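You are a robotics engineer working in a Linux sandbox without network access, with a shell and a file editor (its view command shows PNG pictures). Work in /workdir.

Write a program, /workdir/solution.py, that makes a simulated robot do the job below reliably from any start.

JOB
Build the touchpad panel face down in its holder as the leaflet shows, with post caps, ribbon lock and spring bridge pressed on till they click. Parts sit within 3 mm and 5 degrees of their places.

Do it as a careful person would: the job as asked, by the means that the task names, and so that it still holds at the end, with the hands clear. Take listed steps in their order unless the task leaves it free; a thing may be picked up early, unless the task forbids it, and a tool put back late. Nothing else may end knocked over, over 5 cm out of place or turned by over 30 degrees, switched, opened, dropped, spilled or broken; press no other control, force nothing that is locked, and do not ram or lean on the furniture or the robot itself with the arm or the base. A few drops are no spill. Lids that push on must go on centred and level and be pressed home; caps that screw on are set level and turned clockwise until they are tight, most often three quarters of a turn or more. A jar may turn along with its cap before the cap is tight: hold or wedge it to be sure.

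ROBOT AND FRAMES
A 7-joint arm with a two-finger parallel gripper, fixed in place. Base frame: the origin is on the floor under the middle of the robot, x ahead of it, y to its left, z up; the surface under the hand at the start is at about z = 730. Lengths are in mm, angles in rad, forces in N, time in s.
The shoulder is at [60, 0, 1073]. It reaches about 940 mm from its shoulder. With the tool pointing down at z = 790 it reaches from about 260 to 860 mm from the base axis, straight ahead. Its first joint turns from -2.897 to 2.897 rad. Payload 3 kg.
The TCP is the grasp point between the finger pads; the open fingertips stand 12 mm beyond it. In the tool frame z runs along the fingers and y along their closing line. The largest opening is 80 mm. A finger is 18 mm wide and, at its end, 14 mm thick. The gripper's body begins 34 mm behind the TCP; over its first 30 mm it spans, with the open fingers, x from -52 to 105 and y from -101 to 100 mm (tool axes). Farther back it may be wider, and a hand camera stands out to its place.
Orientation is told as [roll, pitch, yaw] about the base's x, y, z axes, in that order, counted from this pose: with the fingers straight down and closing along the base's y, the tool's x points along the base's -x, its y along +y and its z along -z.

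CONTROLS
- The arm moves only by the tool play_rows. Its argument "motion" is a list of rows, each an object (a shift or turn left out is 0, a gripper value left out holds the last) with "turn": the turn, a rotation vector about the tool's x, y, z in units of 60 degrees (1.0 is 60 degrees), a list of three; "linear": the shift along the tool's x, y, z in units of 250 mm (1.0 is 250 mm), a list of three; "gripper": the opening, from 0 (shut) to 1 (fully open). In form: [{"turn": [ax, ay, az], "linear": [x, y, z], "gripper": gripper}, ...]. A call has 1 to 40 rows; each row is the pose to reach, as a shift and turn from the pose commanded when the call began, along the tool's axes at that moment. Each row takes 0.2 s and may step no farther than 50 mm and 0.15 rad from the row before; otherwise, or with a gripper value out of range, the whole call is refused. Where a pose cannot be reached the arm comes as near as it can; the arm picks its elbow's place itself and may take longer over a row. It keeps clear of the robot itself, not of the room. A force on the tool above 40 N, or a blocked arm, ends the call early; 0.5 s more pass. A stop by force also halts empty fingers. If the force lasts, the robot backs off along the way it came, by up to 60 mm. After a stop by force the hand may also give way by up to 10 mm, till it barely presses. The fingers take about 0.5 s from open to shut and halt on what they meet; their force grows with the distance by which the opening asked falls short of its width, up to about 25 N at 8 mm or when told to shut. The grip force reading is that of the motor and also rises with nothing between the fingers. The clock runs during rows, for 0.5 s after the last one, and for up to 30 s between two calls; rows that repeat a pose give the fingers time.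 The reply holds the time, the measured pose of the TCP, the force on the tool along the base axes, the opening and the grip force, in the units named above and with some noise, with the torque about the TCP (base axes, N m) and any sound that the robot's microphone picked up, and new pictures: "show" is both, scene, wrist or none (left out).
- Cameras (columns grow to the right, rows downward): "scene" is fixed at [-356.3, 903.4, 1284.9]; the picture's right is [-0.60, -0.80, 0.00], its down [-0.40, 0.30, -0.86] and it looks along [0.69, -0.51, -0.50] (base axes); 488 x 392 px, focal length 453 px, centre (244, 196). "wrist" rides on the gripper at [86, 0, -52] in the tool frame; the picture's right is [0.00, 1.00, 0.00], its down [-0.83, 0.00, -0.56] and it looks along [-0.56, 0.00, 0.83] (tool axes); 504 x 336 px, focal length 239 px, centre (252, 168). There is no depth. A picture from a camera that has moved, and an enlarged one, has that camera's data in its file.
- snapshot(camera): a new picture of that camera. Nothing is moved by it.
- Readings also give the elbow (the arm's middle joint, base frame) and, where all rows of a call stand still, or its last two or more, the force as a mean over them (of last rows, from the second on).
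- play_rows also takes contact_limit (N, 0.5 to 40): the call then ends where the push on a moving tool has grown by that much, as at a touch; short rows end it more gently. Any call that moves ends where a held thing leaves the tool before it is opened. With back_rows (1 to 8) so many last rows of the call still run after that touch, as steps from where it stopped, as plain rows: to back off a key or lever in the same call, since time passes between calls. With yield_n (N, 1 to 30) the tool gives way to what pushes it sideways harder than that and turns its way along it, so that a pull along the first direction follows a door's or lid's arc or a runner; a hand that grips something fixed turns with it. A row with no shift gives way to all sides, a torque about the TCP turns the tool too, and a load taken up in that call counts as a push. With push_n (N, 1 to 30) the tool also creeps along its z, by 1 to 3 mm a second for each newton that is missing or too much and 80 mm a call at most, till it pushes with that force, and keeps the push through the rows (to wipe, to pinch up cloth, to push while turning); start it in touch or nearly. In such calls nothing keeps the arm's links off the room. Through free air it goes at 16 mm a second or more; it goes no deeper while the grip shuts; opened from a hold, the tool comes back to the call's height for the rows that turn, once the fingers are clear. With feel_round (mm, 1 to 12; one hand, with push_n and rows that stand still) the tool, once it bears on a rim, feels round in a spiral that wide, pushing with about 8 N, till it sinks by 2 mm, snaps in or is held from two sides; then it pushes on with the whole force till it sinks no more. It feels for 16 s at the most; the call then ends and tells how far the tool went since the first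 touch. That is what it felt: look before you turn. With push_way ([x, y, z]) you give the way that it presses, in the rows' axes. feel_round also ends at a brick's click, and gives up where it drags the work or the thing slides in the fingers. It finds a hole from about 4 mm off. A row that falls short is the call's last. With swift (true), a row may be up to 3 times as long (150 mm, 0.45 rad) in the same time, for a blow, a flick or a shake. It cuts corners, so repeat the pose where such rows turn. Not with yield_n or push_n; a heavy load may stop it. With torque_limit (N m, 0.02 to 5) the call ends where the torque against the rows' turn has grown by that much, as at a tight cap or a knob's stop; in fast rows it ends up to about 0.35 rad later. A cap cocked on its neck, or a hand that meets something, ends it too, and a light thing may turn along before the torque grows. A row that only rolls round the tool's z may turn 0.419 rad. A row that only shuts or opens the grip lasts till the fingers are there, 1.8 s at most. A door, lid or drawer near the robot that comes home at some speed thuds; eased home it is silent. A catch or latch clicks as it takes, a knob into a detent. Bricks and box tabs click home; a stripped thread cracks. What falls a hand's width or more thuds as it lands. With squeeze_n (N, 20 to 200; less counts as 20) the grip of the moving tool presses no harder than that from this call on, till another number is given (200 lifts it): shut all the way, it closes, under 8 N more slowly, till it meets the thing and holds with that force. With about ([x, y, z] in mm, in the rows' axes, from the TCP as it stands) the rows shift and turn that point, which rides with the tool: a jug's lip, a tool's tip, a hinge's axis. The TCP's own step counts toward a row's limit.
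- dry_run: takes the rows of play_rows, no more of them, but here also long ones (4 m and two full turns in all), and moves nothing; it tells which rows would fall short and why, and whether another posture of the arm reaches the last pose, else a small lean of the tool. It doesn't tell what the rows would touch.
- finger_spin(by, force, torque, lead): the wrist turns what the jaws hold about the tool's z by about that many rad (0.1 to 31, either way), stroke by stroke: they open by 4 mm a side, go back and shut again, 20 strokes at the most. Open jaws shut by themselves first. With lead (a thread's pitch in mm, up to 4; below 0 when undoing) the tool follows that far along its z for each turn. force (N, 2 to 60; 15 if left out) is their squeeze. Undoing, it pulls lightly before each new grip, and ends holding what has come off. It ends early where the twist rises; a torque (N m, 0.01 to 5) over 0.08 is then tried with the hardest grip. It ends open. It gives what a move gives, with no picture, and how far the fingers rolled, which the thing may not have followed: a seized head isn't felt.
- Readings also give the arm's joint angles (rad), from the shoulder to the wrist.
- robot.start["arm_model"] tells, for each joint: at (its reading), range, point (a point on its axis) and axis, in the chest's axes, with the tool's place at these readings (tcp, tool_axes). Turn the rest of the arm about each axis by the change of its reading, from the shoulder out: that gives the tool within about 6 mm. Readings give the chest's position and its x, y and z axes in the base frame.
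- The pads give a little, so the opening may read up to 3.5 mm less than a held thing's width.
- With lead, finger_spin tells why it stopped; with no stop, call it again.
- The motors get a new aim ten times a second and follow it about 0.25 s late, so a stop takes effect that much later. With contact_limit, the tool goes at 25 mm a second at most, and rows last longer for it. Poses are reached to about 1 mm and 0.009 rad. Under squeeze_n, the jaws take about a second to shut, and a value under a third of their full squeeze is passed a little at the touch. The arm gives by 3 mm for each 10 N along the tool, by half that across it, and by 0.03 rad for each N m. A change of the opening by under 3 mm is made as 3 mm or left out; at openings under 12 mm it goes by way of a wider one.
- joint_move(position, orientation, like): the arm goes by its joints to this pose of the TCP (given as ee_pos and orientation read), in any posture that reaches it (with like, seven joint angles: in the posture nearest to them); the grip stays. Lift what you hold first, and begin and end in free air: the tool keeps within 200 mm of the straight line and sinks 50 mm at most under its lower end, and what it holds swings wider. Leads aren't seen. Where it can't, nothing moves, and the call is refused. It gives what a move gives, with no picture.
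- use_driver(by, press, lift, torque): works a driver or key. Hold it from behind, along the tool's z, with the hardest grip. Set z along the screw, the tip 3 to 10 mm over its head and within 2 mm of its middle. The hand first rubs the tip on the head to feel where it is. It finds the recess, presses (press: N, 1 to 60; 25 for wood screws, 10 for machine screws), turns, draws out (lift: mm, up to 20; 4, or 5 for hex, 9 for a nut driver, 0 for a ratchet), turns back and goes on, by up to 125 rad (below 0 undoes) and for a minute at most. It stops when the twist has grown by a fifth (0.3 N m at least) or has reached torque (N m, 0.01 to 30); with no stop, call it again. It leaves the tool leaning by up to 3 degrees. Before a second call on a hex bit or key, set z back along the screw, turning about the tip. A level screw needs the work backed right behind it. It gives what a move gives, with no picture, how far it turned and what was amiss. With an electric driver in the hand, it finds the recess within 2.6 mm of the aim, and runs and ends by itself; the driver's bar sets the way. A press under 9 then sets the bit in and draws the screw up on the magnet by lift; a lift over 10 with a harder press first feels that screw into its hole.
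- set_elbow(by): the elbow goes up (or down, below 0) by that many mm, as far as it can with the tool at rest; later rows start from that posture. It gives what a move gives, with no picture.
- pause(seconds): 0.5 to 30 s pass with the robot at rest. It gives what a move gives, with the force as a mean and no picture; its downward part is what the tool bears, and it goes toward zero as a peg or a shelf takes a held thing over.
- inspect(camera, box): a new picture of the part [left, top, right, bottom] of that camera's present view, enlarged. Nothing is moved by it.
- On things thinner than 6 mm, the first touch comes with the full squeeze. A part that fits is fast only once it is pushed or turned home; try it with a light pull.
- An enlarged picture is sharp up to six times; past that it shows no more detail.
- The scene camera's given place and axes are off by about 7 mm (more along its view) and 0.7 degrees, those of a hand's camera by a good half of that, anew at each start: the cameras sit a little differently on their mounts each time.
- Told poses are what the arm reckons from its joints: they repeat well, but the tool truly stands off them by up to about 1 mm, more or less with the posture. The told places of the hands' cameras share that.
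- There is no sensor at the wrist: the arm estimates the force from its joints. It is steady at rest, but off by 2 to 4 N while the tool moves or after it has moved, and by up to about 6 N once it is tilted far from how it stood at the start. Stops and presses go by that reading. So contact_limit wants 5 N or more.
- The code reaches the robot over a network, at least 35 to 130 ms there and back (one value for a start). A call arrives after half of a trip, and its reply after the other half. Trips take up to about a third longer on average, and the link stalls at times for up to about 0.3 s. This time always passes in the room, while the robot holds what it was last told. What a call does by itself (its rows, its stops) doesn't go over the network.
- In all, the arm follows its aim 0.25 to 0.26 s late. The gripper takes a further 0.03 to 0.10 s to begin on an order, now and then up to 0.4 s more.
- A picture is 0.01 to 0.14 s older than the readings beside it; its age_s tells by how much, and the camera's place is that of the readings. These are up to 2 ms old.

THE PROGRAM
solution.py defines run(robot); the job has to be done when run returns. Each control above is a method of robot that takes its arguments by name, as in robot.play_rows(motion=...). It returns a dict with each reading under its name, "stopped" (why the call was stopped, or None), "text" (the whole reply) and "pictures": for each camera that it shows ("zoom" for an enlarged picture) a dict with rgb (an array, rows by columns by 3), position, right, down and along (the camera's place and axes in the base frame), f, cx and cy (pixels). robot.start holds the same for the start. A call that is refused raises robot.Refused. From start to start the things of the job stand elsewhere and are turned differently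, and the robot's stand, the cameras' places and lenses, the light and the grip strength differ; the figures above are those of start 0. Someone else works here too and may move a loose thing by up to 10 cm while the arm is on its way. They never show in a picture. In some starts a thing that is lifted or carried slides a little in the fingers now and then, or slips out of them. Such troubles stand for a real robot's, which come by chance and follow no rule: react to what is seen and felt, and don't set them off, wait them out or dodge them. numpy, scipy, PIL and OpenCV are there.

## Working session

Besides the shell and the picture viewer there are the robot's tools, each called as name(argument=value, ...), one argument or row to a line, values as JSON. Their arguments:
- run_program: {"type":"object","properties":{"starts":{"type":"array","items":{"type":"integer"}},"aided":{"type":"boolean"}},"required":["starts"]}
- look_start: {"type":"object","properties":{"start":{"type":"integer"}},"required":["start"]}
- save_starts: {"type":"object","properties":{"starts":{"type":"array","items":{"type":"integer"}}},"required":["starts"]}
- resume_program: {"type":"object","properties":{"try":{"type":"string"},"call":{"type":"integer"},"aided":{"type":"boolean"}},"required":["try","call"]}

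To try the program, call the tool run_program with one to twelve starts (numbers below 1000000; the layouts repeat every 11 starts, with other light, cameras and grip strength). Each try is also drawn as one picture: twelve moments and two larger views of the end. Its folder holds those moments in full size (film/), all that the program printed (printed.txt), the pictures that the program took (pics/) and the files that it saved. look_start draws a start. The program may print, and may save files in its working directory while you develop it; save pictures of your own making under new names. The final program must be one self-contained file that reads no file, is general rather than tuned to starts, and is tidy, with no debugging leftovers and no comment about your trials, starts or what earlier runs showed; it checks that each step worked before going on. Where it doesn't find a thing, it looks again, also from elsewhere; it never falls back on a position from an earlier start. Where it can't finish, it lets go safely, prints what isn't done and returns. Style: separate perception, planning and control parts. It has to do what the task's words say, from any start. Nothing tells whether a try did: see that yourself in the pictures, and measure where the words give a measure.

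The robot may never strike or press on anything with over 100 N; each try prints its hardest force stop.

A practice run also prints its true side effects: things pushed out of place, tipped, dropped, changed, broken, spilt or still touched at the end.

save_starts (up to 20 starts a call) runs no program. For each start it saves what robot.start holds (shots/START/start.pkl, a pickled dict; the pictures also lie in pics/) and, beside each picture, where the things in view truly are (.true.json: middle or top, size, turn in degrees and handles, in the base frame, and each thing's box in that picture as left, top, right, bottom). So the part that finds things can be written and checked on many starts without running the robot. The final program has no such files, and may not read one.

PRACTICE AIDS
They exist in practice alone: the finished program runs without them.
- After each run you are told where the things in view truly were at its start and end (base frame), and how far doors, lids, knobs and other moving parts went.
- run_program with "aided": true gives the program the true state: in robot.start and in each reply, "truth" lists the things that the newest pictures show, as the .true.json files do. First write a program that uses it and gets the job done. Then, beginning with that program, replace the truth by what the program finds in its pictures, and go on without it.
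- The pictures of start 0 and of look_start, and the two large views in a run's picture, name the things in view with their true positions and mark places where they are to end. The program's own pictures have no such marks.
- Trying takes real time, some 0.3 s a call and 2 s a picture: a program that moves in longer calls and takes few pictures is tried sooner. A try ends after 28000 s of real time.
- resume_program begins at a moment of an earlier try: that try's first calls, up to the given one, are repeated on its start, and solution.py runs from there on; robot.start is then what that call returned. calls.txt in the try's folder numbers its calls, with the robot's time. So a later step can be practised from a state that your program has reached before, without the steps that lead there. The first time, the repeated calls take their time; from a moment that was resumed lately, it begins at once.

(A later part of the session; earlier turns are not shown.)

```bash
cd /workdir; cat src/d_vision.py
```

```text
# ---------------------------------------------------------------------------
# Perception: pictures, and fitting a shape's edges to them
# ---------------------------------------------------------------------------

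def told_camera(raw):
    camera = pose(raw["position"])
    camera[:3, :3] = Rotation.from_matrix(np.c_[raw["right"], raw["down"], raw["along"]]).as_matrix()
    return camera


class Picture:
    """A picture from the wrist. The mount is the camera's pose in the tool's frame."""

    def __init__(self, raw, mount, tool, opening):
        self.rgb = np.asarray(raw["rgb"])
        self.focal = raw["f"]
        self.centre = np.array([raw["cx"], raw["cy"]], float)
        self.tool, self.opening = tool, opening
        self.camera = tool @ mount
        self.smooth = cv2.GaussianBlur(self.rgb.astype(np.float32), (0, 0), 0.8)

    def reduced(self, factor):
        """The picture with fewer pixels, where the factor is under 1."""
        factor = min(factor, 1)
        rgb = cv2.resize(self.rgb, None, fx=factor, fy=factor, interpolation=cv2.INTER_AREA)
        raw = {"rgb": rgb, "f": factor * self.focal, "cx": factor * self.centre[0], "cy": factor * self.centre[1]}
        return Picture(raw, inverse(self.tool) @ self.camera, self.tool, self.opening)

    def scale(self, point):
        """Pixels to the mm at this point."""
        return self.focal / self.depth(point)

    @property
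    def eye(self):
        return self.camera[:3, 3]

    @property
    def hand(self):
        return fingers(self.opening), self.tool

    def depth(self, points):
        return (points - self.eye) @ self.camera[:3, 2]

    def project(self, points):
        local = (np.asarray(points, float) - self.eye) @ self.camera[:3, :3]
        return self.centre + self.focal * local[..., :2] / np.maximum(local[..., 2:], 1e-3)

    def on_level(self, pixels, z):
        """The points at height z that these pixels show."""
        plan = (np.asarray(pixels, float) - self.centre) / self.focal
        rays = plan @ self.camera[:3, :2].T + self.camera[:3, 2]
        return self.eye + rays * (z - self.eye[2]) / rays[..., 2:]

    def holds(self, pixels, margin=0.0):
        return np.all((pixels > margin) & (pixels < np.array(self.rgb.shape[1::-1]) - margin), axis=-1)

    def flow(self, points, ways):
        """Pixels moved by each point for a unit step along its way."""
        return (self.project(points + 0.01 * ways) - self.project(points)) / 0.01

    @cached_property
    def tones(self):
        """Warmth, greenness and lightness. Differences in them do not depend on the light."""
        red, green, blue = np.moveaxis(np.log(self.smooth + 10), 2, 0)
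        return np.dstack([red - blue, green - (red + blue) / 2, (red + green + blue) / 3])

    @cached_property
    def slopes(self):
        """The products xx, xy and yy of the colour's slopes, relative to the brightness."""
        level = cv2.blur(self.smooth.mean(2), (5, 5))[..., None] + 25
        across = cv2.Sobel(self.smooth, -1, 1, 0, scale=0.125) / level
        along = cv2.Sobel(self.smooth, -1, 0, 1, scale=0.125) / level
        return np.dstack([(across * across).sum(2), (across * along).sum(2), (along * along).sum(2)])


def sample(image, pixels):
    """The image's values at a two-dimensional array of pixels."""
    return cv2.remap(image, (pixels - 0.5).astype(np.float32), None, cv2.INTER_LINEAR,
                     borderMode=cv2.BORDER_REPLICATE)


def hidden(eye, points, solids, margin):
    """Which points the solids, grown by the margin, hide from the eye."""
    low, high = solids[:, None, :3] - margin, solids[:, None, 3:6] + margin
    rays = points - eye + 1e-9
    near, far = np.sort([(low - eye) / rays, (high - eye) / rays], axis=0)
    offset = eye[:2] - (low + high)[..., :2] / 2
    radius = (high - low)[..., 0] / 2
    square = (rays[:, :2] ** 2).sum(1)
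    middle = -(offset * rays[:, :2]).sum(2) / square
    spread = np.sqrt(np.maximum(middle ** 2 - ((offset ** 2).sum(2) - radius ** 2) / square, 0))
    is_round = solids[:, 6:] > 0
    enter = np.maximum(near.max(2), np.where(is_round, middle - spread, 0))
    leave = np.minimum(far.min(2), np.where(is_round, middle + spread, 1))
    return ((enter < leave) & (enter < 1)).any(0)


def unobstructed(picture, points, blockers, margin=0.7):
    """Which points are in the picture and not hidden by the (shape, pose) pairs."""
    clear = picture.holds(picture.project(points), 3) & (picture.depth(points) > 20)
    for shape, place in blockers:
        back = inverse(place)
        clear[clear] = ~hidden(apply(back, picture.eye), apply(back, points[clear]), shape.solids, margin)
    return clear


def visible_edges(picture, shape, place, blockers, most=360):
    """Points and tangents, in the shape's frame, of the edges that should show."""
    edges = shape.edges
    eye = apply(inverse(place), picture.eye)
    front_a, front_b = (((eye - edges[:, :3]) * edges[:, k:k + 3]).sum(1) > 0 for k in (6, 9))
    edges = edges[(front_a ^ front_b) | (front_a & (edges[:, 12] > 0))]
    edges = edges[unobstructed(picture, apply(place, edges[:, :3]), blockers)]
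    edges = edges[~hidden(eye, edges[:, :3], shape.core, -0.2)]
    edges = edges[::len(edges) // most + 1]
    return edges[:, :3], edges[:, 3:6]


def edge_frames(picture, place, points, tangents):
    """The edge points in the base frame, their pixels and their normals in the picture."""
    points = apply(place, points)
    along = unit(picture.flow(points, tangents @ place[:3, :3].T) + 1e-9)
    return points, picture.project(points), along[:, ::-1] * [1, -1]


def twist_flow(picture, points, pivot):
    """Pixels moved by each point for a unit shift along, and turn about, the pivot's axes."""
    axes = pivot[:3, :3].T
    ways = [np.broadcast_to(axis, points.shape) for axis in axes]
    ways += [np.cross(axis, points - pivot[:3, 3]) for axis in axes]
    return np.stack([picture.flow(points, way) for way in ways], axis=2)


def edge_evidence(picture, pixels, normals):
    """From 0 to 1: how clearly an edge with each normal passes through each pixel."""
    xx, xy, yy = np.moveaxis(sample(picture.slopes, pixels), -1, 0)
    across = xx * normals[:, 0] ** 2 + 2 * xy * normals[:, 0] * normals[:, 1] + yy * normals[:, 1] ** 2
    strength = np.maximum(np.sqrt(np.abs(across)) - np.sqrt(np.abs(xx + yy - across)), 0)
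    return strength / (strength + 0.06)


def best_twist(picture, pixels, normals, flow, spread):
    """Tries a grid of twists along the three loosest ways."""
    reach = np.sqrt((flow ** 2).sum(1).mean(0)) * spread * 2
    ways = [k for k in np.argsort(-reach)[:3] if reach[k] > 1.5]
    if not ways:
        return np.zeros(6)
    ticks = [np.linspace(-2, 2, 2 * int(min(np.ceil(reach[k] / 1.3), 9)) + 1) for k in ways]
    grid = np.stack(np.meshgrid(*ticks), axis=-1).reshape(-1, len(ways))
    twists = np.zeros((len(grid), 6))
    twists[:, ways] = grid * spread[ways]
    some = slice(None, None, len(pixels) // 120 + 1)
    moved = pixels[some] + np.einsum("nij,kj->kni", flow[some], twists)
    scores = edge_evidence(picture, moved, normals[some]).mean(1) - 0.004 * (grid ** 2).sum(1)
    return twists[np.argmax(scores)]


def edge_offsets(picture, pixels, normals, radius):
    """How far along each normal the nearest clear edge lies, and whether there is one."""
    ticks = np.arange(-radius - 1, radius + 1.1, 0.5)
    across = pixels[:, None] + normals[:, None] * ticks[:, None]
    along = (normals[:, ::-1] * [1, -1])[:, None]
    profile = sum(sample(picture.smooth, across + k * along) for k in (-1, 0, 1)) / 3
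    slope = norm(profile[:, 2:] - profile[:, :-2], axis=2)
    before, here, after, ticks = slope[:, :-2], slope[:, 1:-1], slope[:, 2:], ticks[2:-2]
    merit = here * ((here >= before) & (here > after)) * np.exp(-0.5 * (ticks / radius) ** 2)
    pick = np.arange(len(pixels)), merit.argmax(1)
    bend = np.minimum(before[pick] - 2 * here[pick] + after[pick], -1e-6)
    offsets = ticks[pick[1]] + np.clip(0.25 * (before[pick] - after[pick]) / bend, -0.5, 0.5)
    return offsets, merit[pick] > 0.03 * (profile.mean((1, 2)) + 40)


@dataclass
class Sighting:
    """A fitted pose. Support is the share of the expected edges that were found there."""
    pose: np.ndarray
    support: float = 0.0
    count: int = 0
    information: np.ndarray = None


def fit(picture, shape, guess, spread, blockers=(), pivot=None):
    """Moves the shape from the guess onto the picture's edges. The spread tells how far
    off the guess may be, along and about the axes of the pivot (default: its own)."""
    pivot = guess if pivot is None else pivot
    spread = np.asarray(spread, float)
    held = inverse(pivot) @ guess
    twist = np.zeros(6)
    for stage, radius in enumerate((None, 4, 3, 2, 2, 1.5)):
        moved = pivot @ pose(twist[:3], twist[3:])
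        if stage in (0, 1, 4):
            edges = visible_edges(picture, shape, moved @ held, blockers)
            if len(edges[0]) < 12:
                return Sighting(guess)
        points, pixels, normals = edge_frames(picture, moved @ held, *edges)
        flow = twist_flow(picture, points, moved)
        if radius is None:
            twist = best_twist(picture, pixels, normals, flow, spread)
            continue
        offsets, found = edge_offsets(picture, pixels, normals, radius)
        rows = np.einsum("ni,nij->nj", normals, flow)
        noise = np.hypot(0.25, 0.1 * picture.scale(points))
        step = np.zeros(6)
        for _ in range(4):
            misses = offsets - rows @ step
            weights = found / (1 + (misses / np.maximum(radius / 4, noise)) ** 2) ** 2
            weights = weights / noise ** 2 * min(1, 30 / len(rows))
            information = rows.T @ (rows * weights[:, None])
            step = np.linalg.solve(information + np.diag(spread ** -2),
                                   rows.T @ (weights * offsets) - twist / spread ** 2)
        twist = twist + step
    support = np.mean(found & (np.abs(offsets - rows @ step) < 0.6 + 1.5 * noise))
    return Sighting(pivot @ pose(twist[:3], twist[3:]) @ held, support, len(rows), information)


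LOOSE = np.array([3, 3, 3, 0.01, 0.01, 0.015])
ON_LEVEL = np.array([2, 2, 0.2, 0.002, 0.002, 0.03])


def whitener(sighting, shift_error, turn_error):
    """Scales a twist from the sighting by how unlikely it is, given some error of the arm."""
    error = np.diag([shift_error ** 2] * 3 + [turn_error ** 2] * 3)
    weight = sighting.information @ inverse(np.eye(6) + error @ sighting.information)
    return np.linalg.cholesky((weight + weight.T) / 2 + 1e-6 * np.eye(6)).T


def fit_together(pictures, shape, guess, spread, blockers=(), pivot=None):
    """The pose that agrees best with all the pictures, with the support in all of them."""
    pivot = guess if pivot is None else pivot
    sightings = [fit(picture, shape, guess, spread, [*blockers, picture.hand], pivot) for picture in pictures]
    information, evidence = np.diag(np.asarray(spread, float) ** -2), np.zeros(6)
    for seen in sightings:
        if seen.support > 0.4:
            scale = whitener(seen, 0.3, 0.001)
            information = information + scale.T @ scale
            evidence += scale.T @ scale @ twist_of(inverse(pivot) @ seen.pose @ inverse(guess) @ pivot)
    twist = np.linalg.solve(information, evidence)
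    count = sum(seen.count for seen in sightings)
    support = sum(seen.support * seen.count for seen in sightings) / max(count, 1)
    return Sighting(pivot @ pose(twist[:3], twist[3:]) @ inverse(pivot) @ guess, support, count)


def fit_from_afar(picture, shape, guess, spread, blockers=(), pivot=None):
    """As fit, but from coarse to fine: for a guess that may be many pixels off."""
    held = np.eye(4) if pivot is None else inverse(guess) @ pivot
    for factor, share in ((0.25, 1.0), (0.5, 0.6), (1.0, 0.3)):
        seen = fit(picture.reduced(factor), shape, guess, share * np.asarray(spread), blockers, guess @ held)
        guess = seen.pose
    return seen


def calibrate(frame_views, finger_views, told_mount, frame):
    """The camera's true mount and the frame's pose, from pictures of the frame and of the fingers,
    and whether all the pictures agree with them."""
    def unpack(values):
        return told_mount @ pose(values[:3], values[3:6]), level_pose(*values[6:])

    def misses(values):
        mount, frame = unpack(values)
        return np.concatenate([values[:6] / LOOSE] + [
            scale @ twist_of(inverse(tool @ mount @ in_camera) @ (frame if of_frame else tool))
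            for tool, in_camera, of_frame, scale in terms])

    unknowns = np.r_[np.zeros(6), frame[:3, 3], yaw_of(frame)]
    for turn in range(5):
        mount, frame = unpack(unknowns)
        terms = []
        for picture in frame_views + finger_views:
            picture.camera = picture.tool @ mount
        for picture in frame_views:
            seen = (fit_from_afar(picture, FRAME, frame, 3 * LOOSE, [picture.hand]) if turn < 2 else
                    fit(picture, FRAME, frame, LOOSE, [picture.hand]))
            if seen.support > 0.55:
                terms.append((picture.tool, inverse(picture.camera) @ seen.pose, True, whitener(seen, 0.3, 0.001)))
        for picture in finger_views if turn else ():
            seen = fit(picture, finger_marks(picture.opening), picture.tool, (1, 1, 5 / turn, 0.007, 0.007, 0.01))
            if seen.support > 0.6:
                terms.append((picture.tool, inverse(picture.camera) @ seen.pose, False, whitener(seen, 0.2, 0.003)))
        unknowns = least_squares(misses, unknowns, loss="soft_l1", x_scale="jac").x
    mount, frame = unpack(unknowns)
    dbg('calibrated', len(terms), np.abs(misses(unknowns)[6:]).max().round(1))  #DBG
    return mount, frame, len(terms) >= 5 and np.abs(misses(unknowns)[6:]).max() < 8
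```

```bash
cd /workdir; cat src/e_finder.py
```

```text
# ---------------------------------------------------------------------------
# Perception: finding things on the table
# ---------------------------------------------------------------------------

COLOUR_SOFTNESS = np.array([0.12, 0.06, 0.2], np.float32)


def in_range(tones, colour):
    low, high = np.array(colour, np.float32).T
    return np.clip(np.minimum(tones - low, high - tones) / COLOUR_SOFTNESS + 0.5, 0, 1).min(-1)


def table_tone(picture, frame):
    """The table's colour, from a band round the holder."""
    band = np.vstack([mark(Outline(0, 0, 330 + k, 180 + k), -HOLDER_HEIGHT, 10).edges[:, :3] for k in (0, 30, 60)])
    band = apply(frame, band)
    band = band[unobstructed(picture, band, [picture.hand])]
    return tuple(np.median(sample(picture.tones, picture.project(band)[None])[0], axis=0))


@lru_cache(maxsize=16)
def relative_tones(picture, table):
    """The picture's tones less those that the table has in it."""
    tones = picture.tones - table
    bare = in_range(tones, BARE) > 0.5
    return tones - np.median(tones[bare], axis=0) if bare.mean() > 0.1 else tones


def silhouette(picture, things):
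    """The pixels that the (shape, pose) pairs cover."""
    mask = np.zeros(picture.rgb.shape[:2], np.uint8)
    for shape, place in things:
        for points in shape.rims:
            points = apply(place, points)
            points = points[picture.depth(points) > 10]
            if len(points) > 2:
                corners = np.round(8 * (picture.project(points) - 0.5)).astype(np.int32)
                cv2.fillConvexPoly(mask, cv2.convexHull(corners), 1, shift=3)
    return mask


def grown(mask, pixels):
    return (cv2.distanceTransform(1 - mask, cv2.DIST_L2, 3) <= pixels).astype(np.uint8)


class Plan:
    """A picture redrawn as seen from straight above, over a square round a place."""

    def __init__(self, picture, place, reach, step, covered):
        self.place, self.step = place, step
        self.ticks = np.arange(-reach, reach + step / 2, step)
        x, y = np.meshgrid(self.ticks, self.ticks)
        points = apply(place, np.dstack([x, y, np.zeros_like(x)]))
        self.pixels = np.clip(picture.project(points), -9, 9999)
        self.seen = (picture.holds(self.pixels, 1) * (1 - sample(covered, self.pixels))).astype(np.float32)

    def draw(self, image):
        return sample(image, self.pixels) * self.seen

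    def stencil(self, yaw, inner, outer=(), middle=(0, 0)):
        """The cells that lie in an outline of the inner size but not in one of the outer size."""
        half = int(np.ceil((norm(inner) / 2 + norm(middle)) / self.step))
        x, y = np.meshgrid(*[np.arange(-half, half + 1) * self.step] * 2)
        along = x * np.cos(yaw) + y * np.sin(yaw) - middle[0]
        across = y * np.cos(yaw) - x * np.sin(yaw) - middle[1]

        def cover(size):
            depth = (size[0] / 2 - np.hypot(along, across) if len(size) == 1 else
                     np.minimum(size[0] / 2 - np.abs(along), size[1] / 2 - np.abs(across)))
            return np.clip(depth / self.step + 0.5, 0, 1)

        return (cover(inner) - (cover(outer) if len(outer) else 0)).astype(np.float32)

    def mean(self, drawing, stencil, unseen):
        """The drawing's mean under the stencil, at each cell. Hidden cells count as unseen."""
        return unseen + cv2.filter2D(drawing - unseen * self.seen, -1, stencil / stencil.sum(),
                                     borderType=cv2.BORDER_CONSTANT)

    def peaks(self, scores, yaws, least, apart, most):
        """The best poses, given a map of scores for each yaw."""
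        best, turns = np.max(scores, axis=0), np.argmax(scores, axis=0)
        found = []
        while len(found) < most and best.max() > least:
            row, column = np.unravel_index(best.argmax(), best.shape)
            found.append((best.max(), self.place @ level_pose(*self.ticks[[column, row]], 0, yaws[turns[row, column]])))
            cv2.circle(best, (int(column), int(row)), int(apart / self.step), -1, -1)
        return found


def spot_frame(picture, table_z):
    """The likeliest sighting of the frame, wherever the arm reaches. It is light, with dark windows and border."""
    def patches(yaw, *outlines):
        return [plan.mean(light, plan.stencil(yaw, size, middle=(x, y)), 0) for x, y, *size in outlines]

    plan = Plan(picture, level_pose(400, 150, table_z + 11), 700, 5, silhouette(picture, [picture.hand]))
    light = plan.draw(picture.tones[..., 2] - np.median(picture.tones[..., 2]))
    yaws, scores = np.arange(0, 2 * np.pi, np.pi / 24), []
    for yaw in yaws:
        floor = patches(yaw, (0, -46, 250, 18), (0, 46, 250, 18), (54, 0, 36, 60))
        dark = patches(yaw, (-20, 0, 70, 36), (99, 0, 18, 40), (0, -69, 280, 8), (0, 69, 280, 8))
        scores.append(np.min(floor, axis=0) + np.mean(floor, axis=0) - np.max(dark, axis=0) - np.mean(dark, axis=0))
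    sightings = [Sighting(plan.place)]
    for _, guess in plan.peaks(scores, yaws, 0.4, 40, 4):
        guess = shifted(guess, (HOLDER_HEIGHT - 11) * UP)
        guess = fit_from_afar(picture, FRAME, guess, (9, 9, 3, 0.005, 0.005, 0.06), [picture.hand]).pose
        sightings.append(fit(picture, FRAME, guess, LOOSE, [picture.hand]))
    return max(sightings, key=lambda seen: seen.support)


def find_leaflet(picture, tones, bench):
    """Poses, if any, of the leaflet's foot: a long light edge behind the frame, with the table before it."""
    plan = Plan(picture, bench @ pose((0, 230, 4)), 480, 4, silhouette(picture, [picture.hand]))
    bare = plan.draw(in_range(tones, BARE))
    yaws, scores = np.radians(np.arange(-30, 31, 2)), []
    for yaw in yaws:
        sheet = plan.mean(bare, plan.stencil(yaw, (LEAFLET_WIDTH, 60), middle=(0, 30)), 0.5)
        front = plan.mean(bare, plan.stencil(yaw, (LEAFLET_WIDTH, 20), middle=(0, -10)), 0.5)
        sides = sum(plan.mean(bare, plan.stencil(yaw, (40, 30), middle=(side * (LEAFLET_WIDTH / 2 + 25), 15)), 0.5)
                    for side in (-1, 1))
        scores.append((front - sheet + 0.15 * (sides - 1)) * (np.abs(plan.ticks) < 150)[:, None])
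    return [fit_leaflet([picture], shifted(place, -4 * UP)).pose for _, place in plan.peaks(scores, yaws, 0.45, 30, 2)]


def fit_leaflet(pictures, place):
    """The sighting of the leaflet's foot, near this place, that agrees best with all the pictures."""
    seen = fit_together(pictures, SHEET, place @ SHEET_PLACE, (6, 3, 0.3, 0.005, 0.001, 0.015), pivot=place)
    fitted = seen.pose @ inverse(SHEET_PLACE)
    return replace(seen, pose=level_pose(*fitted[:2, 3], place[2, 3], yaw_of(fitted)))


@dataclass(eq=False)
class Item:
    """A part where it was seen. Merit tells, from 0 to 1, how well it matched.
    An item that is only thought of at this place names the one that it was."""
    kind: Kind
    pose: np.ndarray
    merit: float = 1.0
    was: "Item" = None

    @property
    def solid(self):
        return self.kind.shape, self.pose

    @property
    def base(self):
        """The axes at the middle of what is now its underside."""
        return self.pose @ inverse(self.kind.lie)

    @property
    def middle(self):
        return self.base @ pose(self.kind.height / 2 * UP)

    def overlaps(self, other, slack=3):
        return any(np.all(np.abs(apply(inverse(a.base), b.base[:3, 3])[:2]) < a.kind.size / 2 + slack)
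                   for a, b in ((self, other), (other, self)))


def patch_share(picture, tones, place, tell):
    """How much of a patch on a part has the patch's colour."""
    outline, z, colour = tell
    points = apply(place, mark(outline, z, 2).edges[:, :3])
    shares = in_range(sample(tones, picture.project(points)[None])[0], colour)
    return np.where(unobstructed(picture, points, [picture.hand]), shares, 0.3).mean()


def appraise(picture, tones, kind, guess, spread, blockers, covered):
    """Fits a part near the guess and tells how well its edges, colour and surroundings match."""
    seen, sureness = fit(picture, kind.shape, guess, spread, blockers), 1.0
    if kind.tell:
        ends = [seen.pose, seen.pose @ level_pose(0, 0, 0, np.pi)]
        shares = [patch_share(picture, tones, end, kind.tell) for end in ends]
        seen = fit(picture, kind.shape, ends[np.argmax(shares)], spread / 2, blockers)
        sureness = np.clip(0.5 + np.ptp(shares), 0, 1)
    scale = picture.scale(seen.pose[:3, 3])
    mask = silhouette(picture, [(kind.shape, seen.pose)])
    inside = (mask > 0) & (covered == 0)
    ring = (grown(mask, 2 + 6 * scale) > grown(mask, 1 + scale)) & (covered == 0)
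    if not inside.any() or not ring.any():
        return Item(kind, guess, 0)
    rims = apply(seen.pose, np.vstack(kind.shape.rims))
    shown = unobstructed(picture, rims[::len(rims) // 100 + 1], blockers).mean()
    colour = in_range(tones[inside], kind.colour).mean()
    around = in_range(tones[ring], BARE).mean()
    merit = seen.support * np.sqrt(colour * shown) * around * sureness
    item = Item(kind, level_pose(*seen.pose[:2, 3], guess[2, 3], yaw_of(seen.pose)), merit)
    item.dbg = np.round((seen.support, colour, around, shown, sureness, scale), 2)  #DBG
    return item


def find_parts(picture, tones, kind, place, reach, blockers, most, hints=()):
    """The parts of a kind that stand on the table within reach of the place, or at the hinted poses. Best first."""
    covered = grown(silhouette(picture, blockers), 2)
    size = kind.size if kind.turns else kind.size[:1]
    step = float(np.clip(min(size) / 7, 2, 6))
    level, slack = (3, 4) if min(size) > 40 else (kind.height / 2, 0.6 * kind.height)
    plan = Plan(picture, shifted(place, (0, 0, level)), reach, step, covered)
    key, bare = plan.draw(in_range(tones, kind.colour)), plan.draw(in_range(tones, BARE))
    around = (bare + plan.seen - key) / 2
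    yaws = np.linspace(0, np.pi, 18, endpoint=False) if kind.turns else np.zeros(1)
    scores = [plan.mean(key, plan.stencil(yaw, size), 0.3)
              + plan.mean(around, plan.stencil(yaw, size + slack + 16, size + slack), 0.6) - 1 for yaw in yaws]
    spread = np.array([step, step, 0.2, 0.002, 0.002, 0.06 if kind.turns else 1e-4])
    guesses = [guess @ pose((along, 0, -level)) for _, guess in plan.peaks(scores, yaws, 0.35, max(size) / 2 + 8, most)
               for along in (range(-45, 46, 15) if max(size) > 150 else (0,))]
    items = [appraise(picture, tones, kind, guess, spread, blockers, covered) for guess in [*guesses, *hints]]
    return sorted(items, key=lambda item: -item.merit)


def coil_contrast(picture, item):
    """How much the lightness varies up the side of a round part that faces the camera."""
    toward = unit((picture.eye - item.pose[:3, 3]) * [1, 1, 0])
    columns = [apply(pose(item.pose[:3, 3], (0, 0, turn)), 6 * toward) for turn in (-0.5, 0, 0.5)]
    points = np.array(columns)[:, None] + np.linspace(2.5, 13.5, 30)[:, None] * UP
    return sample(picture.tones[..., 2], picture.project(points)).std(1).mean()


# ---------------------------------------------------------------------------
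# Perception: finding a part that fell, which may lie any way up and on anything
# ---------------------------------------------------------------------------

def support_heights(points, things, lowest):
    """The top of the highest solid under each point."""
    heights = np.full(len(points), lowest)
    for shape, place in things:
        local = apply(inverse(place), points)
        for solid in shape.solids:
            over = np.all((local[:, :2] > solid[:2]) & (local[:, :2] < solid[3:5]), axis=1)
            heights[over] = np.maximum(heights[over], place[2, 3] + solid[5])
    return heights


def attitudes(kind):
    """Turns to try for a kind: all round, and for the larger ones also aslant."""
    yaws = np.linspace(0, 2 * np.pi / kind.turns, 48 // kind.turns, endpoint=False) if kind.turns else [0]
    slants = list(product((0, -0.25, 0.25), (0, -0.25, 0.25), [0])) if kind.span > 20 else [(0, 0, 0)]
    return [level_pose(0, 0, 0, yaw) @ pose(turn=slant) @ pose(-kind.height / 2 * UP) @ kind.lie
            for yaw in yaws for slant in slants]


def scan(picture, kind, middles):
    """Tries the kind with its middle at each of the points. Gives the best attitude and its score for each."""
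    tried, centre = attitudes(kind), middles.mean(0)
    scores = np.zeros((len(tried), len(middles)))
    for row, attitude in zip(scores, tried):
        place = shifted(attitude, centre)
        edges = visible_edges(picture, kind.shape, place, (), 70)
        if len(edges[0]) > 10:
            points, _, normals = edge_frames(picture, place, *edges)
            row[:] = edge_evidence(picture, picture.project(middles[:, None] + (points - centre)), normals).mean(1)
    return [tried[k] for k in scores.argmax(0)], scores.max(0)


def home_in(pictures, item, spread, blockers):
    """Fits the item to the pictures, from coarse to fine."""
    for pixels, share in ((35, 1.0), (50, 1.0), (90, 0.6), (200, 0.3)):
        views = [picture.reduced(pixels / item.kind.span / picture.scale(item.pose[:3, 3])) for picture in pictures]
        seen = fit_together(views, item.kind.shape, item.pose, share * spread, blockers, item.middle)
        item = Item(item.kind, seen.pose)
    return seen


# ---------------------------------------------------------------------------
# Perception: what is known of the table
# ---------------------------------------------------------------------------

class World:
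    """The frame, the leaflet and the parts. The bench axes lie on the table under the frame, y away from the robot."""
    LEAST_MERIT = 0.3

    def __init__(self, frame, table):
        self.frame, self.table = frame, table
        self.leaflet = None
        self.seen_low, self.seen_high = np.array([-250.0, -100.0]), np.array([250.0, 250.0])
        self.loose, self.built = [], []
        self.taken = []  # items thought of at places that proved to be no good

    @property
    def table_z(self):
        return self.frame[2, 3] - HOLDER_HEIGHT

    @property
    def bench(self):
        facing = self.frame[:2, 1] @ self.frame[:2, 3] > 0
        return level_pose(*self.frame[:2, 3], self.table_z, yaw_of(self.frame) + (0 if facing else np.pi))

    def backdrop(self):
        return [] if self.leaflet is None else [(SHEET, self.leaflet @ SHEET_PLACE), (STAND, self.leaflet)]

    def fixtures(self):
        return [(HOLDER, self.frame), (FRAME, self.frame)] + [item.solid for item in self.built] + self.backdrop()

    def walls(self):
        """Where no table was seen beside or behind, a wall is assumed."""
        (left, _), (right, back) = self.seen_low, self.seen_high
        solids = [[left - 999, -999, 0, left, 999, 999, 0], [right, -999, 0, 1999, 999, 999, 0],
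                  [-999, max(back, 300), 0, 999, 1999, 999, 0]]
        return Shape(solids=np.array(solids)), self.bench

    def obstacles(self, but=None):
        """All that is in the hand's way, the item aside."""
        others = [item.solid for item in self.loose if but is None or item not in (but, but.was)]
        return [(shape.deepened, place) for shape, place in others + self.fixtures() + [self.walls()]]

    def chart(self, picture):
        """Notes how far the table goes."""
        tones = relative_tones(picture, self.table)
        bare = cv2.erode((in_range(tones, BARE) > 0.5).astype(np.uint8), np.ones((3, 3)))
        points = picture.on_level(np.argwhere(bare[::3, ::3])[:, ::-1] * 3 + 0.5, self.table_z)
        near = norm(points - picture.eye, 1) < 2.2 * (picture.eye[2] - self.table_z)
        points = points[near & (picture.depth(points) > 0)]
        if len(points) > 200:
            points = np.sort(apply(inverse(self.bench), points)[:, :2], axis=0)
            self.seen_low = np.minimum(self.seen_low, points[10])
            self.seen_high = np.maximum(self.seen_high, points[-10])

    def locate_leaflet(self, pictures):
        """Notes where the leaflet stands. Its corners may be hidden, so each picture only makes proposals."""
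        guesses = [guess for picture in pictures
                   for guess in find_leaflet(picture, relative_tones(picture, self.table), self.bench)]
        if self.leaflet is not None:
            guesses.append(shifted(self.leaflet, (self.table_z - self.leaflet[2, 3]) * UP))
        if guesses:
            best = max((fit_leaflet(pictures, guess) for guess in guesses), key=lambda seen: seen.support)
            self.leaflet = fit_leaflet(pictures, best.pose).pose

    def find_again(self, picture, item, reach):
        """The item as this picture shows it, within reach of where it was; or None.
        The spring is told from a spacer only at the place that the camera was aimed at."""
        kind = FROM_AFAR.get(item.kind, item.kind)
        blockers = self.fixtures() + [other.solid for other in self.loose if other is not item] + [picture.hand]
        found = find_parts(picture, relative_tones(picture, self.table), kind, item.pose, reach, blockers, 3,
                           [item.pose])
        dbg('again', kind.name, reach, [(round(gap(i.pose, item.pose), 1), round(i.merit, 2), getattr(i, 'dbg', 0)) for i in found])  #DBG
        if not found or found[0].merit < self.LEAST_MERIT:
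            return None
        if kind is SPACER and gap(found[0].pose, item.pose) < 20:
            dbg('coil', round(coil_contrast(picture, found[0]), 3))  #DBG
            kind = SPRING if coil_contrast(picture, found[0]) > 0.1 else SPACER
        spread = [1, 1, 0.1, 0.001, 0.001, 0.02 if kind.turns else 1e-4]
        seen = fit(picture, kind.shape, found[0].pose, spread, blockers).pose
        return Item(kind, level_pose(*seen[:2, 3], self.table_z, yaw_of(seen)), found[0].merit)

    def take_stock(self, pictures, kinds, reachable):
        """Finds the loose parts afresh: one for each of the kinds, and any more that match well."""
        views = [(picture, relative_tones(picture, self.table)) for picture in pictures]
        self.loose = []
        wanted = self.lacking(kinds)
        for kind in sorted(wanted, key=lambda kind: -kind.size.prod()):
            blockers = self.fixtures() + [item.solid for item in self.loose]
            found = []
            for picture, tones in views:
                middle = level_pose(*picture.on_level(picture.centre, self.table_z), yaw_of(picture.tool))
                found += find_parts(picture, tones, kind, middle, 400, blockers + [picture.hand], wanted[kind] + 1)
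            kept = []
            for item in sorted(found, key=lambda item: 0.2 * (gap(item.pose, self.frame) / 600) ** 2 - item.merit):
                if (item.merit > (self.LEAST_MERIT if len(kept) < wanted[kind] else 0.5) and reachable(item.pose[:3, 3])
                        and not any(item.overlaps(other, 12) for other in kept)
                        and not any(item.overlaps(other) for other in self.loose)):
                    kept.append(item)
            self.loose += kept
            dbg('stock', kind.name, [(apply(inverse(self.bench), i.pose[:3, 3])[:2].round().tolist(), round(i.merit, 2)) for i in kept])  #DBG

    def lacking(self, kinds):
        """How many loose parts of each kind, as it looks from afar, are still to be found for these."""
        def count(kinds):
            return Counter(FROM_AFAR.get(kind, kind) for kind in kinds)

        return count(kinds) - count(item.kind for item in self.loose)

    def is_on_table(self, item):
        return tilt_of(item.base) < 0.06 and abs(item.base[2, 3] - self.table_z) < 2.5

    def level_under(self, points):
        parts = [item.solid for item in self.built + self.loose]
        return support_heights(points, [(HOLDER, self.frame)] + parts, self.table_z)

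    def misfit(self, item):
        """How far the item sinks into what is round it, or half as far as it floats free."""
        skin = apply(item.pose, item.kind.shape.skin)
        free = min([skin[:, 2].min() - self.table_z] + [distance(skin, *thing, 15) for thing in self.obstacles()])
        return max(-free, free / 2)

    def lookalikes(self, colour):
        return [(BORDER, self.frame)] if colour == BLACK else []

    def guess_fallen(self, picture, kind, near, reach, most):
        """Rough poses of an unaccounted part near a point: the best few for each way that it may lie."""
        picture = picture.reduced(32 / kind.span / picture.scale(near))
        step = 1.3 / picture.scale(near)
        spots = near + np.array(list(product(*[np.arange(-reach, reach + step, step)] * 2, [0])))
        spots[:, 2] = self.level_under(spots)
        alike = [item.solid for item in self.loose + self.built if item.kind.colour == kind.colour]
        known = silhouette(picture, alike + self.backdrop() + [picture.hand])
        key = in_range(relative_tones(picture, self.table), kind.vivid or kind.colour) * (1 - known)
        key *= 1 - 0.6 * silhouette(picture, self.lookalikes(kind.colour))
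        pixels = picture.project(spots + kind.height / 2 * UP)
        colour = map_coordinates(cv2.blur(key, (11, 11)), pixels.T[::-1], order=1)
        kept = np.argsort(-colour)[:min((colour > 0.25).sum(), 20000)]
        guesses = []
        for lying in kind.lies if len(kept) else ():
            middles = spots[kept] + lying.height / 2 * UP
            turns, scores = scan(picture, lying, middles)
            scores *= np.sqrt(colour[kept])
            for _ in range(most):
                best = scores.argmax()
                if scores[best] > 0.1:
                    guesses.append(Item(lying, shifted(turns[best], middles[best]), scores[best]))
                scores[norm(middles - middles[best], 1) < kind.span / 4] = 0
        return guesses

    def weigh(self, pictures, guess):
        """The best fit that the guess leads to, with either end first, lying level or aslant."""
        kind, items = guess.kind, []
        blockers = self.fixtures() + [item.solid for item in self.loose]
        slack, turn = 0.08 * kind.span, 0.12 if kind.turns else 1e-4
        roll = 1e-4 if kind.turns and not (kind.upright or kind).turns else 0.15  # a round part's roll doesn't show
        for end in (0, np.pi) if kind.turns == 1 else (0,):
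            aslant = guess.base @ level_pose(0, 0, 0, end)
            level = level_pose(*guess.middle[:2, 3], self.level_under(guess.middle[None, :3, 3])[0], yaw_of(aslant))
            for base, spread, odds in ((level, (slack, slack, 0.3, 0.005, 0.005, turn), 1.0),
                                       (aslant, (slack, slack, slack + 2, roll, 0.15, turn), 0.85)):
                seen = home_in(pictures, Item(kind, base @ kind.lie), np.array(spread), blockers)
                item = Item(kind, seen.pose)
                colour = np.mean([self.colour_share(picture, item, kind.vivid or kind.colour) for picture in pictures])
                shown = seen.count / (seen.count + 12 * len(pictures))
                room = min(distance(item.middle[None, :3, 3], *thing) for thing in blockers)
                odds *= np.clip((room + 1) / 5, 0, 1) * np.clip(1.25 - self.misfit(item) / 10, 0.6, 1)
                item.merit = odds * seen.support * shown * np.sqrt(colour)
                item.dbg = round(float(seen.support), 2), seen.count, round(float(colour), 2), round(float(odds), 2), round(float(self.misfit(item)), 1)  #DBG
                items.append(item)
        return max(items, key=lambda item: item.merit)

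    def identify(self, pictures, kind, rough):
        """The best account of a roughly found part, from pictures taken close to it."""
        guesses = self.guess_fallen(pictures[0], kind, rough.middle[:3, 3], 8 + kind.span / 8, 2)
        return max((self.weigh(pictures, guess) for guess in guesses + [rough]), key=lambda item: item.merit)

    def shows(self, pictures, item, raised):
        """Whether the pictures show a part in this place, or raised over it by no more than this."""
        kind, middle = item.kind, shifted(item.pose, raised / 2 * UP)
        spread = (1, 1, 1 + raised / 2, 0.01, 0.01, 0.01 if kind.turns else 1e-4)
        seen = fit_together(pictures, kind.shape, middle, spread, [other.solid for other in self.built])
        rims = apply(middle, np.vstack(kind.shape.rims))
        in_view = max((picture.holds(picture.project(rims)).mean() for picture in pictures), default=0)
        colour = max((self.colour_share(view, Item(kind, seen.pose), kind.colour) for view in pictures), default=0)
        under = max((fit_together(pictures, *other.solid, ON_LEVEL).support
                     for other in self.built if other.kind is kind.hides), default=0)
        dbg('placed', twist_of(inverse(item.pose) @ seen.pose), round(seen.support, 2), seen.count, round(in_view, 2), round(colour, 2), round(under, 2), err(item))  #DBG
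        return (seen.support > 0.58 and in_view > 0.7 and colour > 0.3 and under < 0.55
                and not differ(middle, seen.pose, 2.8, 2.2 + raised / 2, 0.06))

    def colour_share(self, picture, item, colour):
        """How much of the item has the colour, where neither the hand nor a look-alike would account for it."""
        inside = silhouette(picture, [item.solid]) > silhouette(picture, [picture.hand] + self.lookalikes(colour))
        return in_range(relative_tones(picture, self.table)[inside], colour).mean() if inside.any() else 0.0
```

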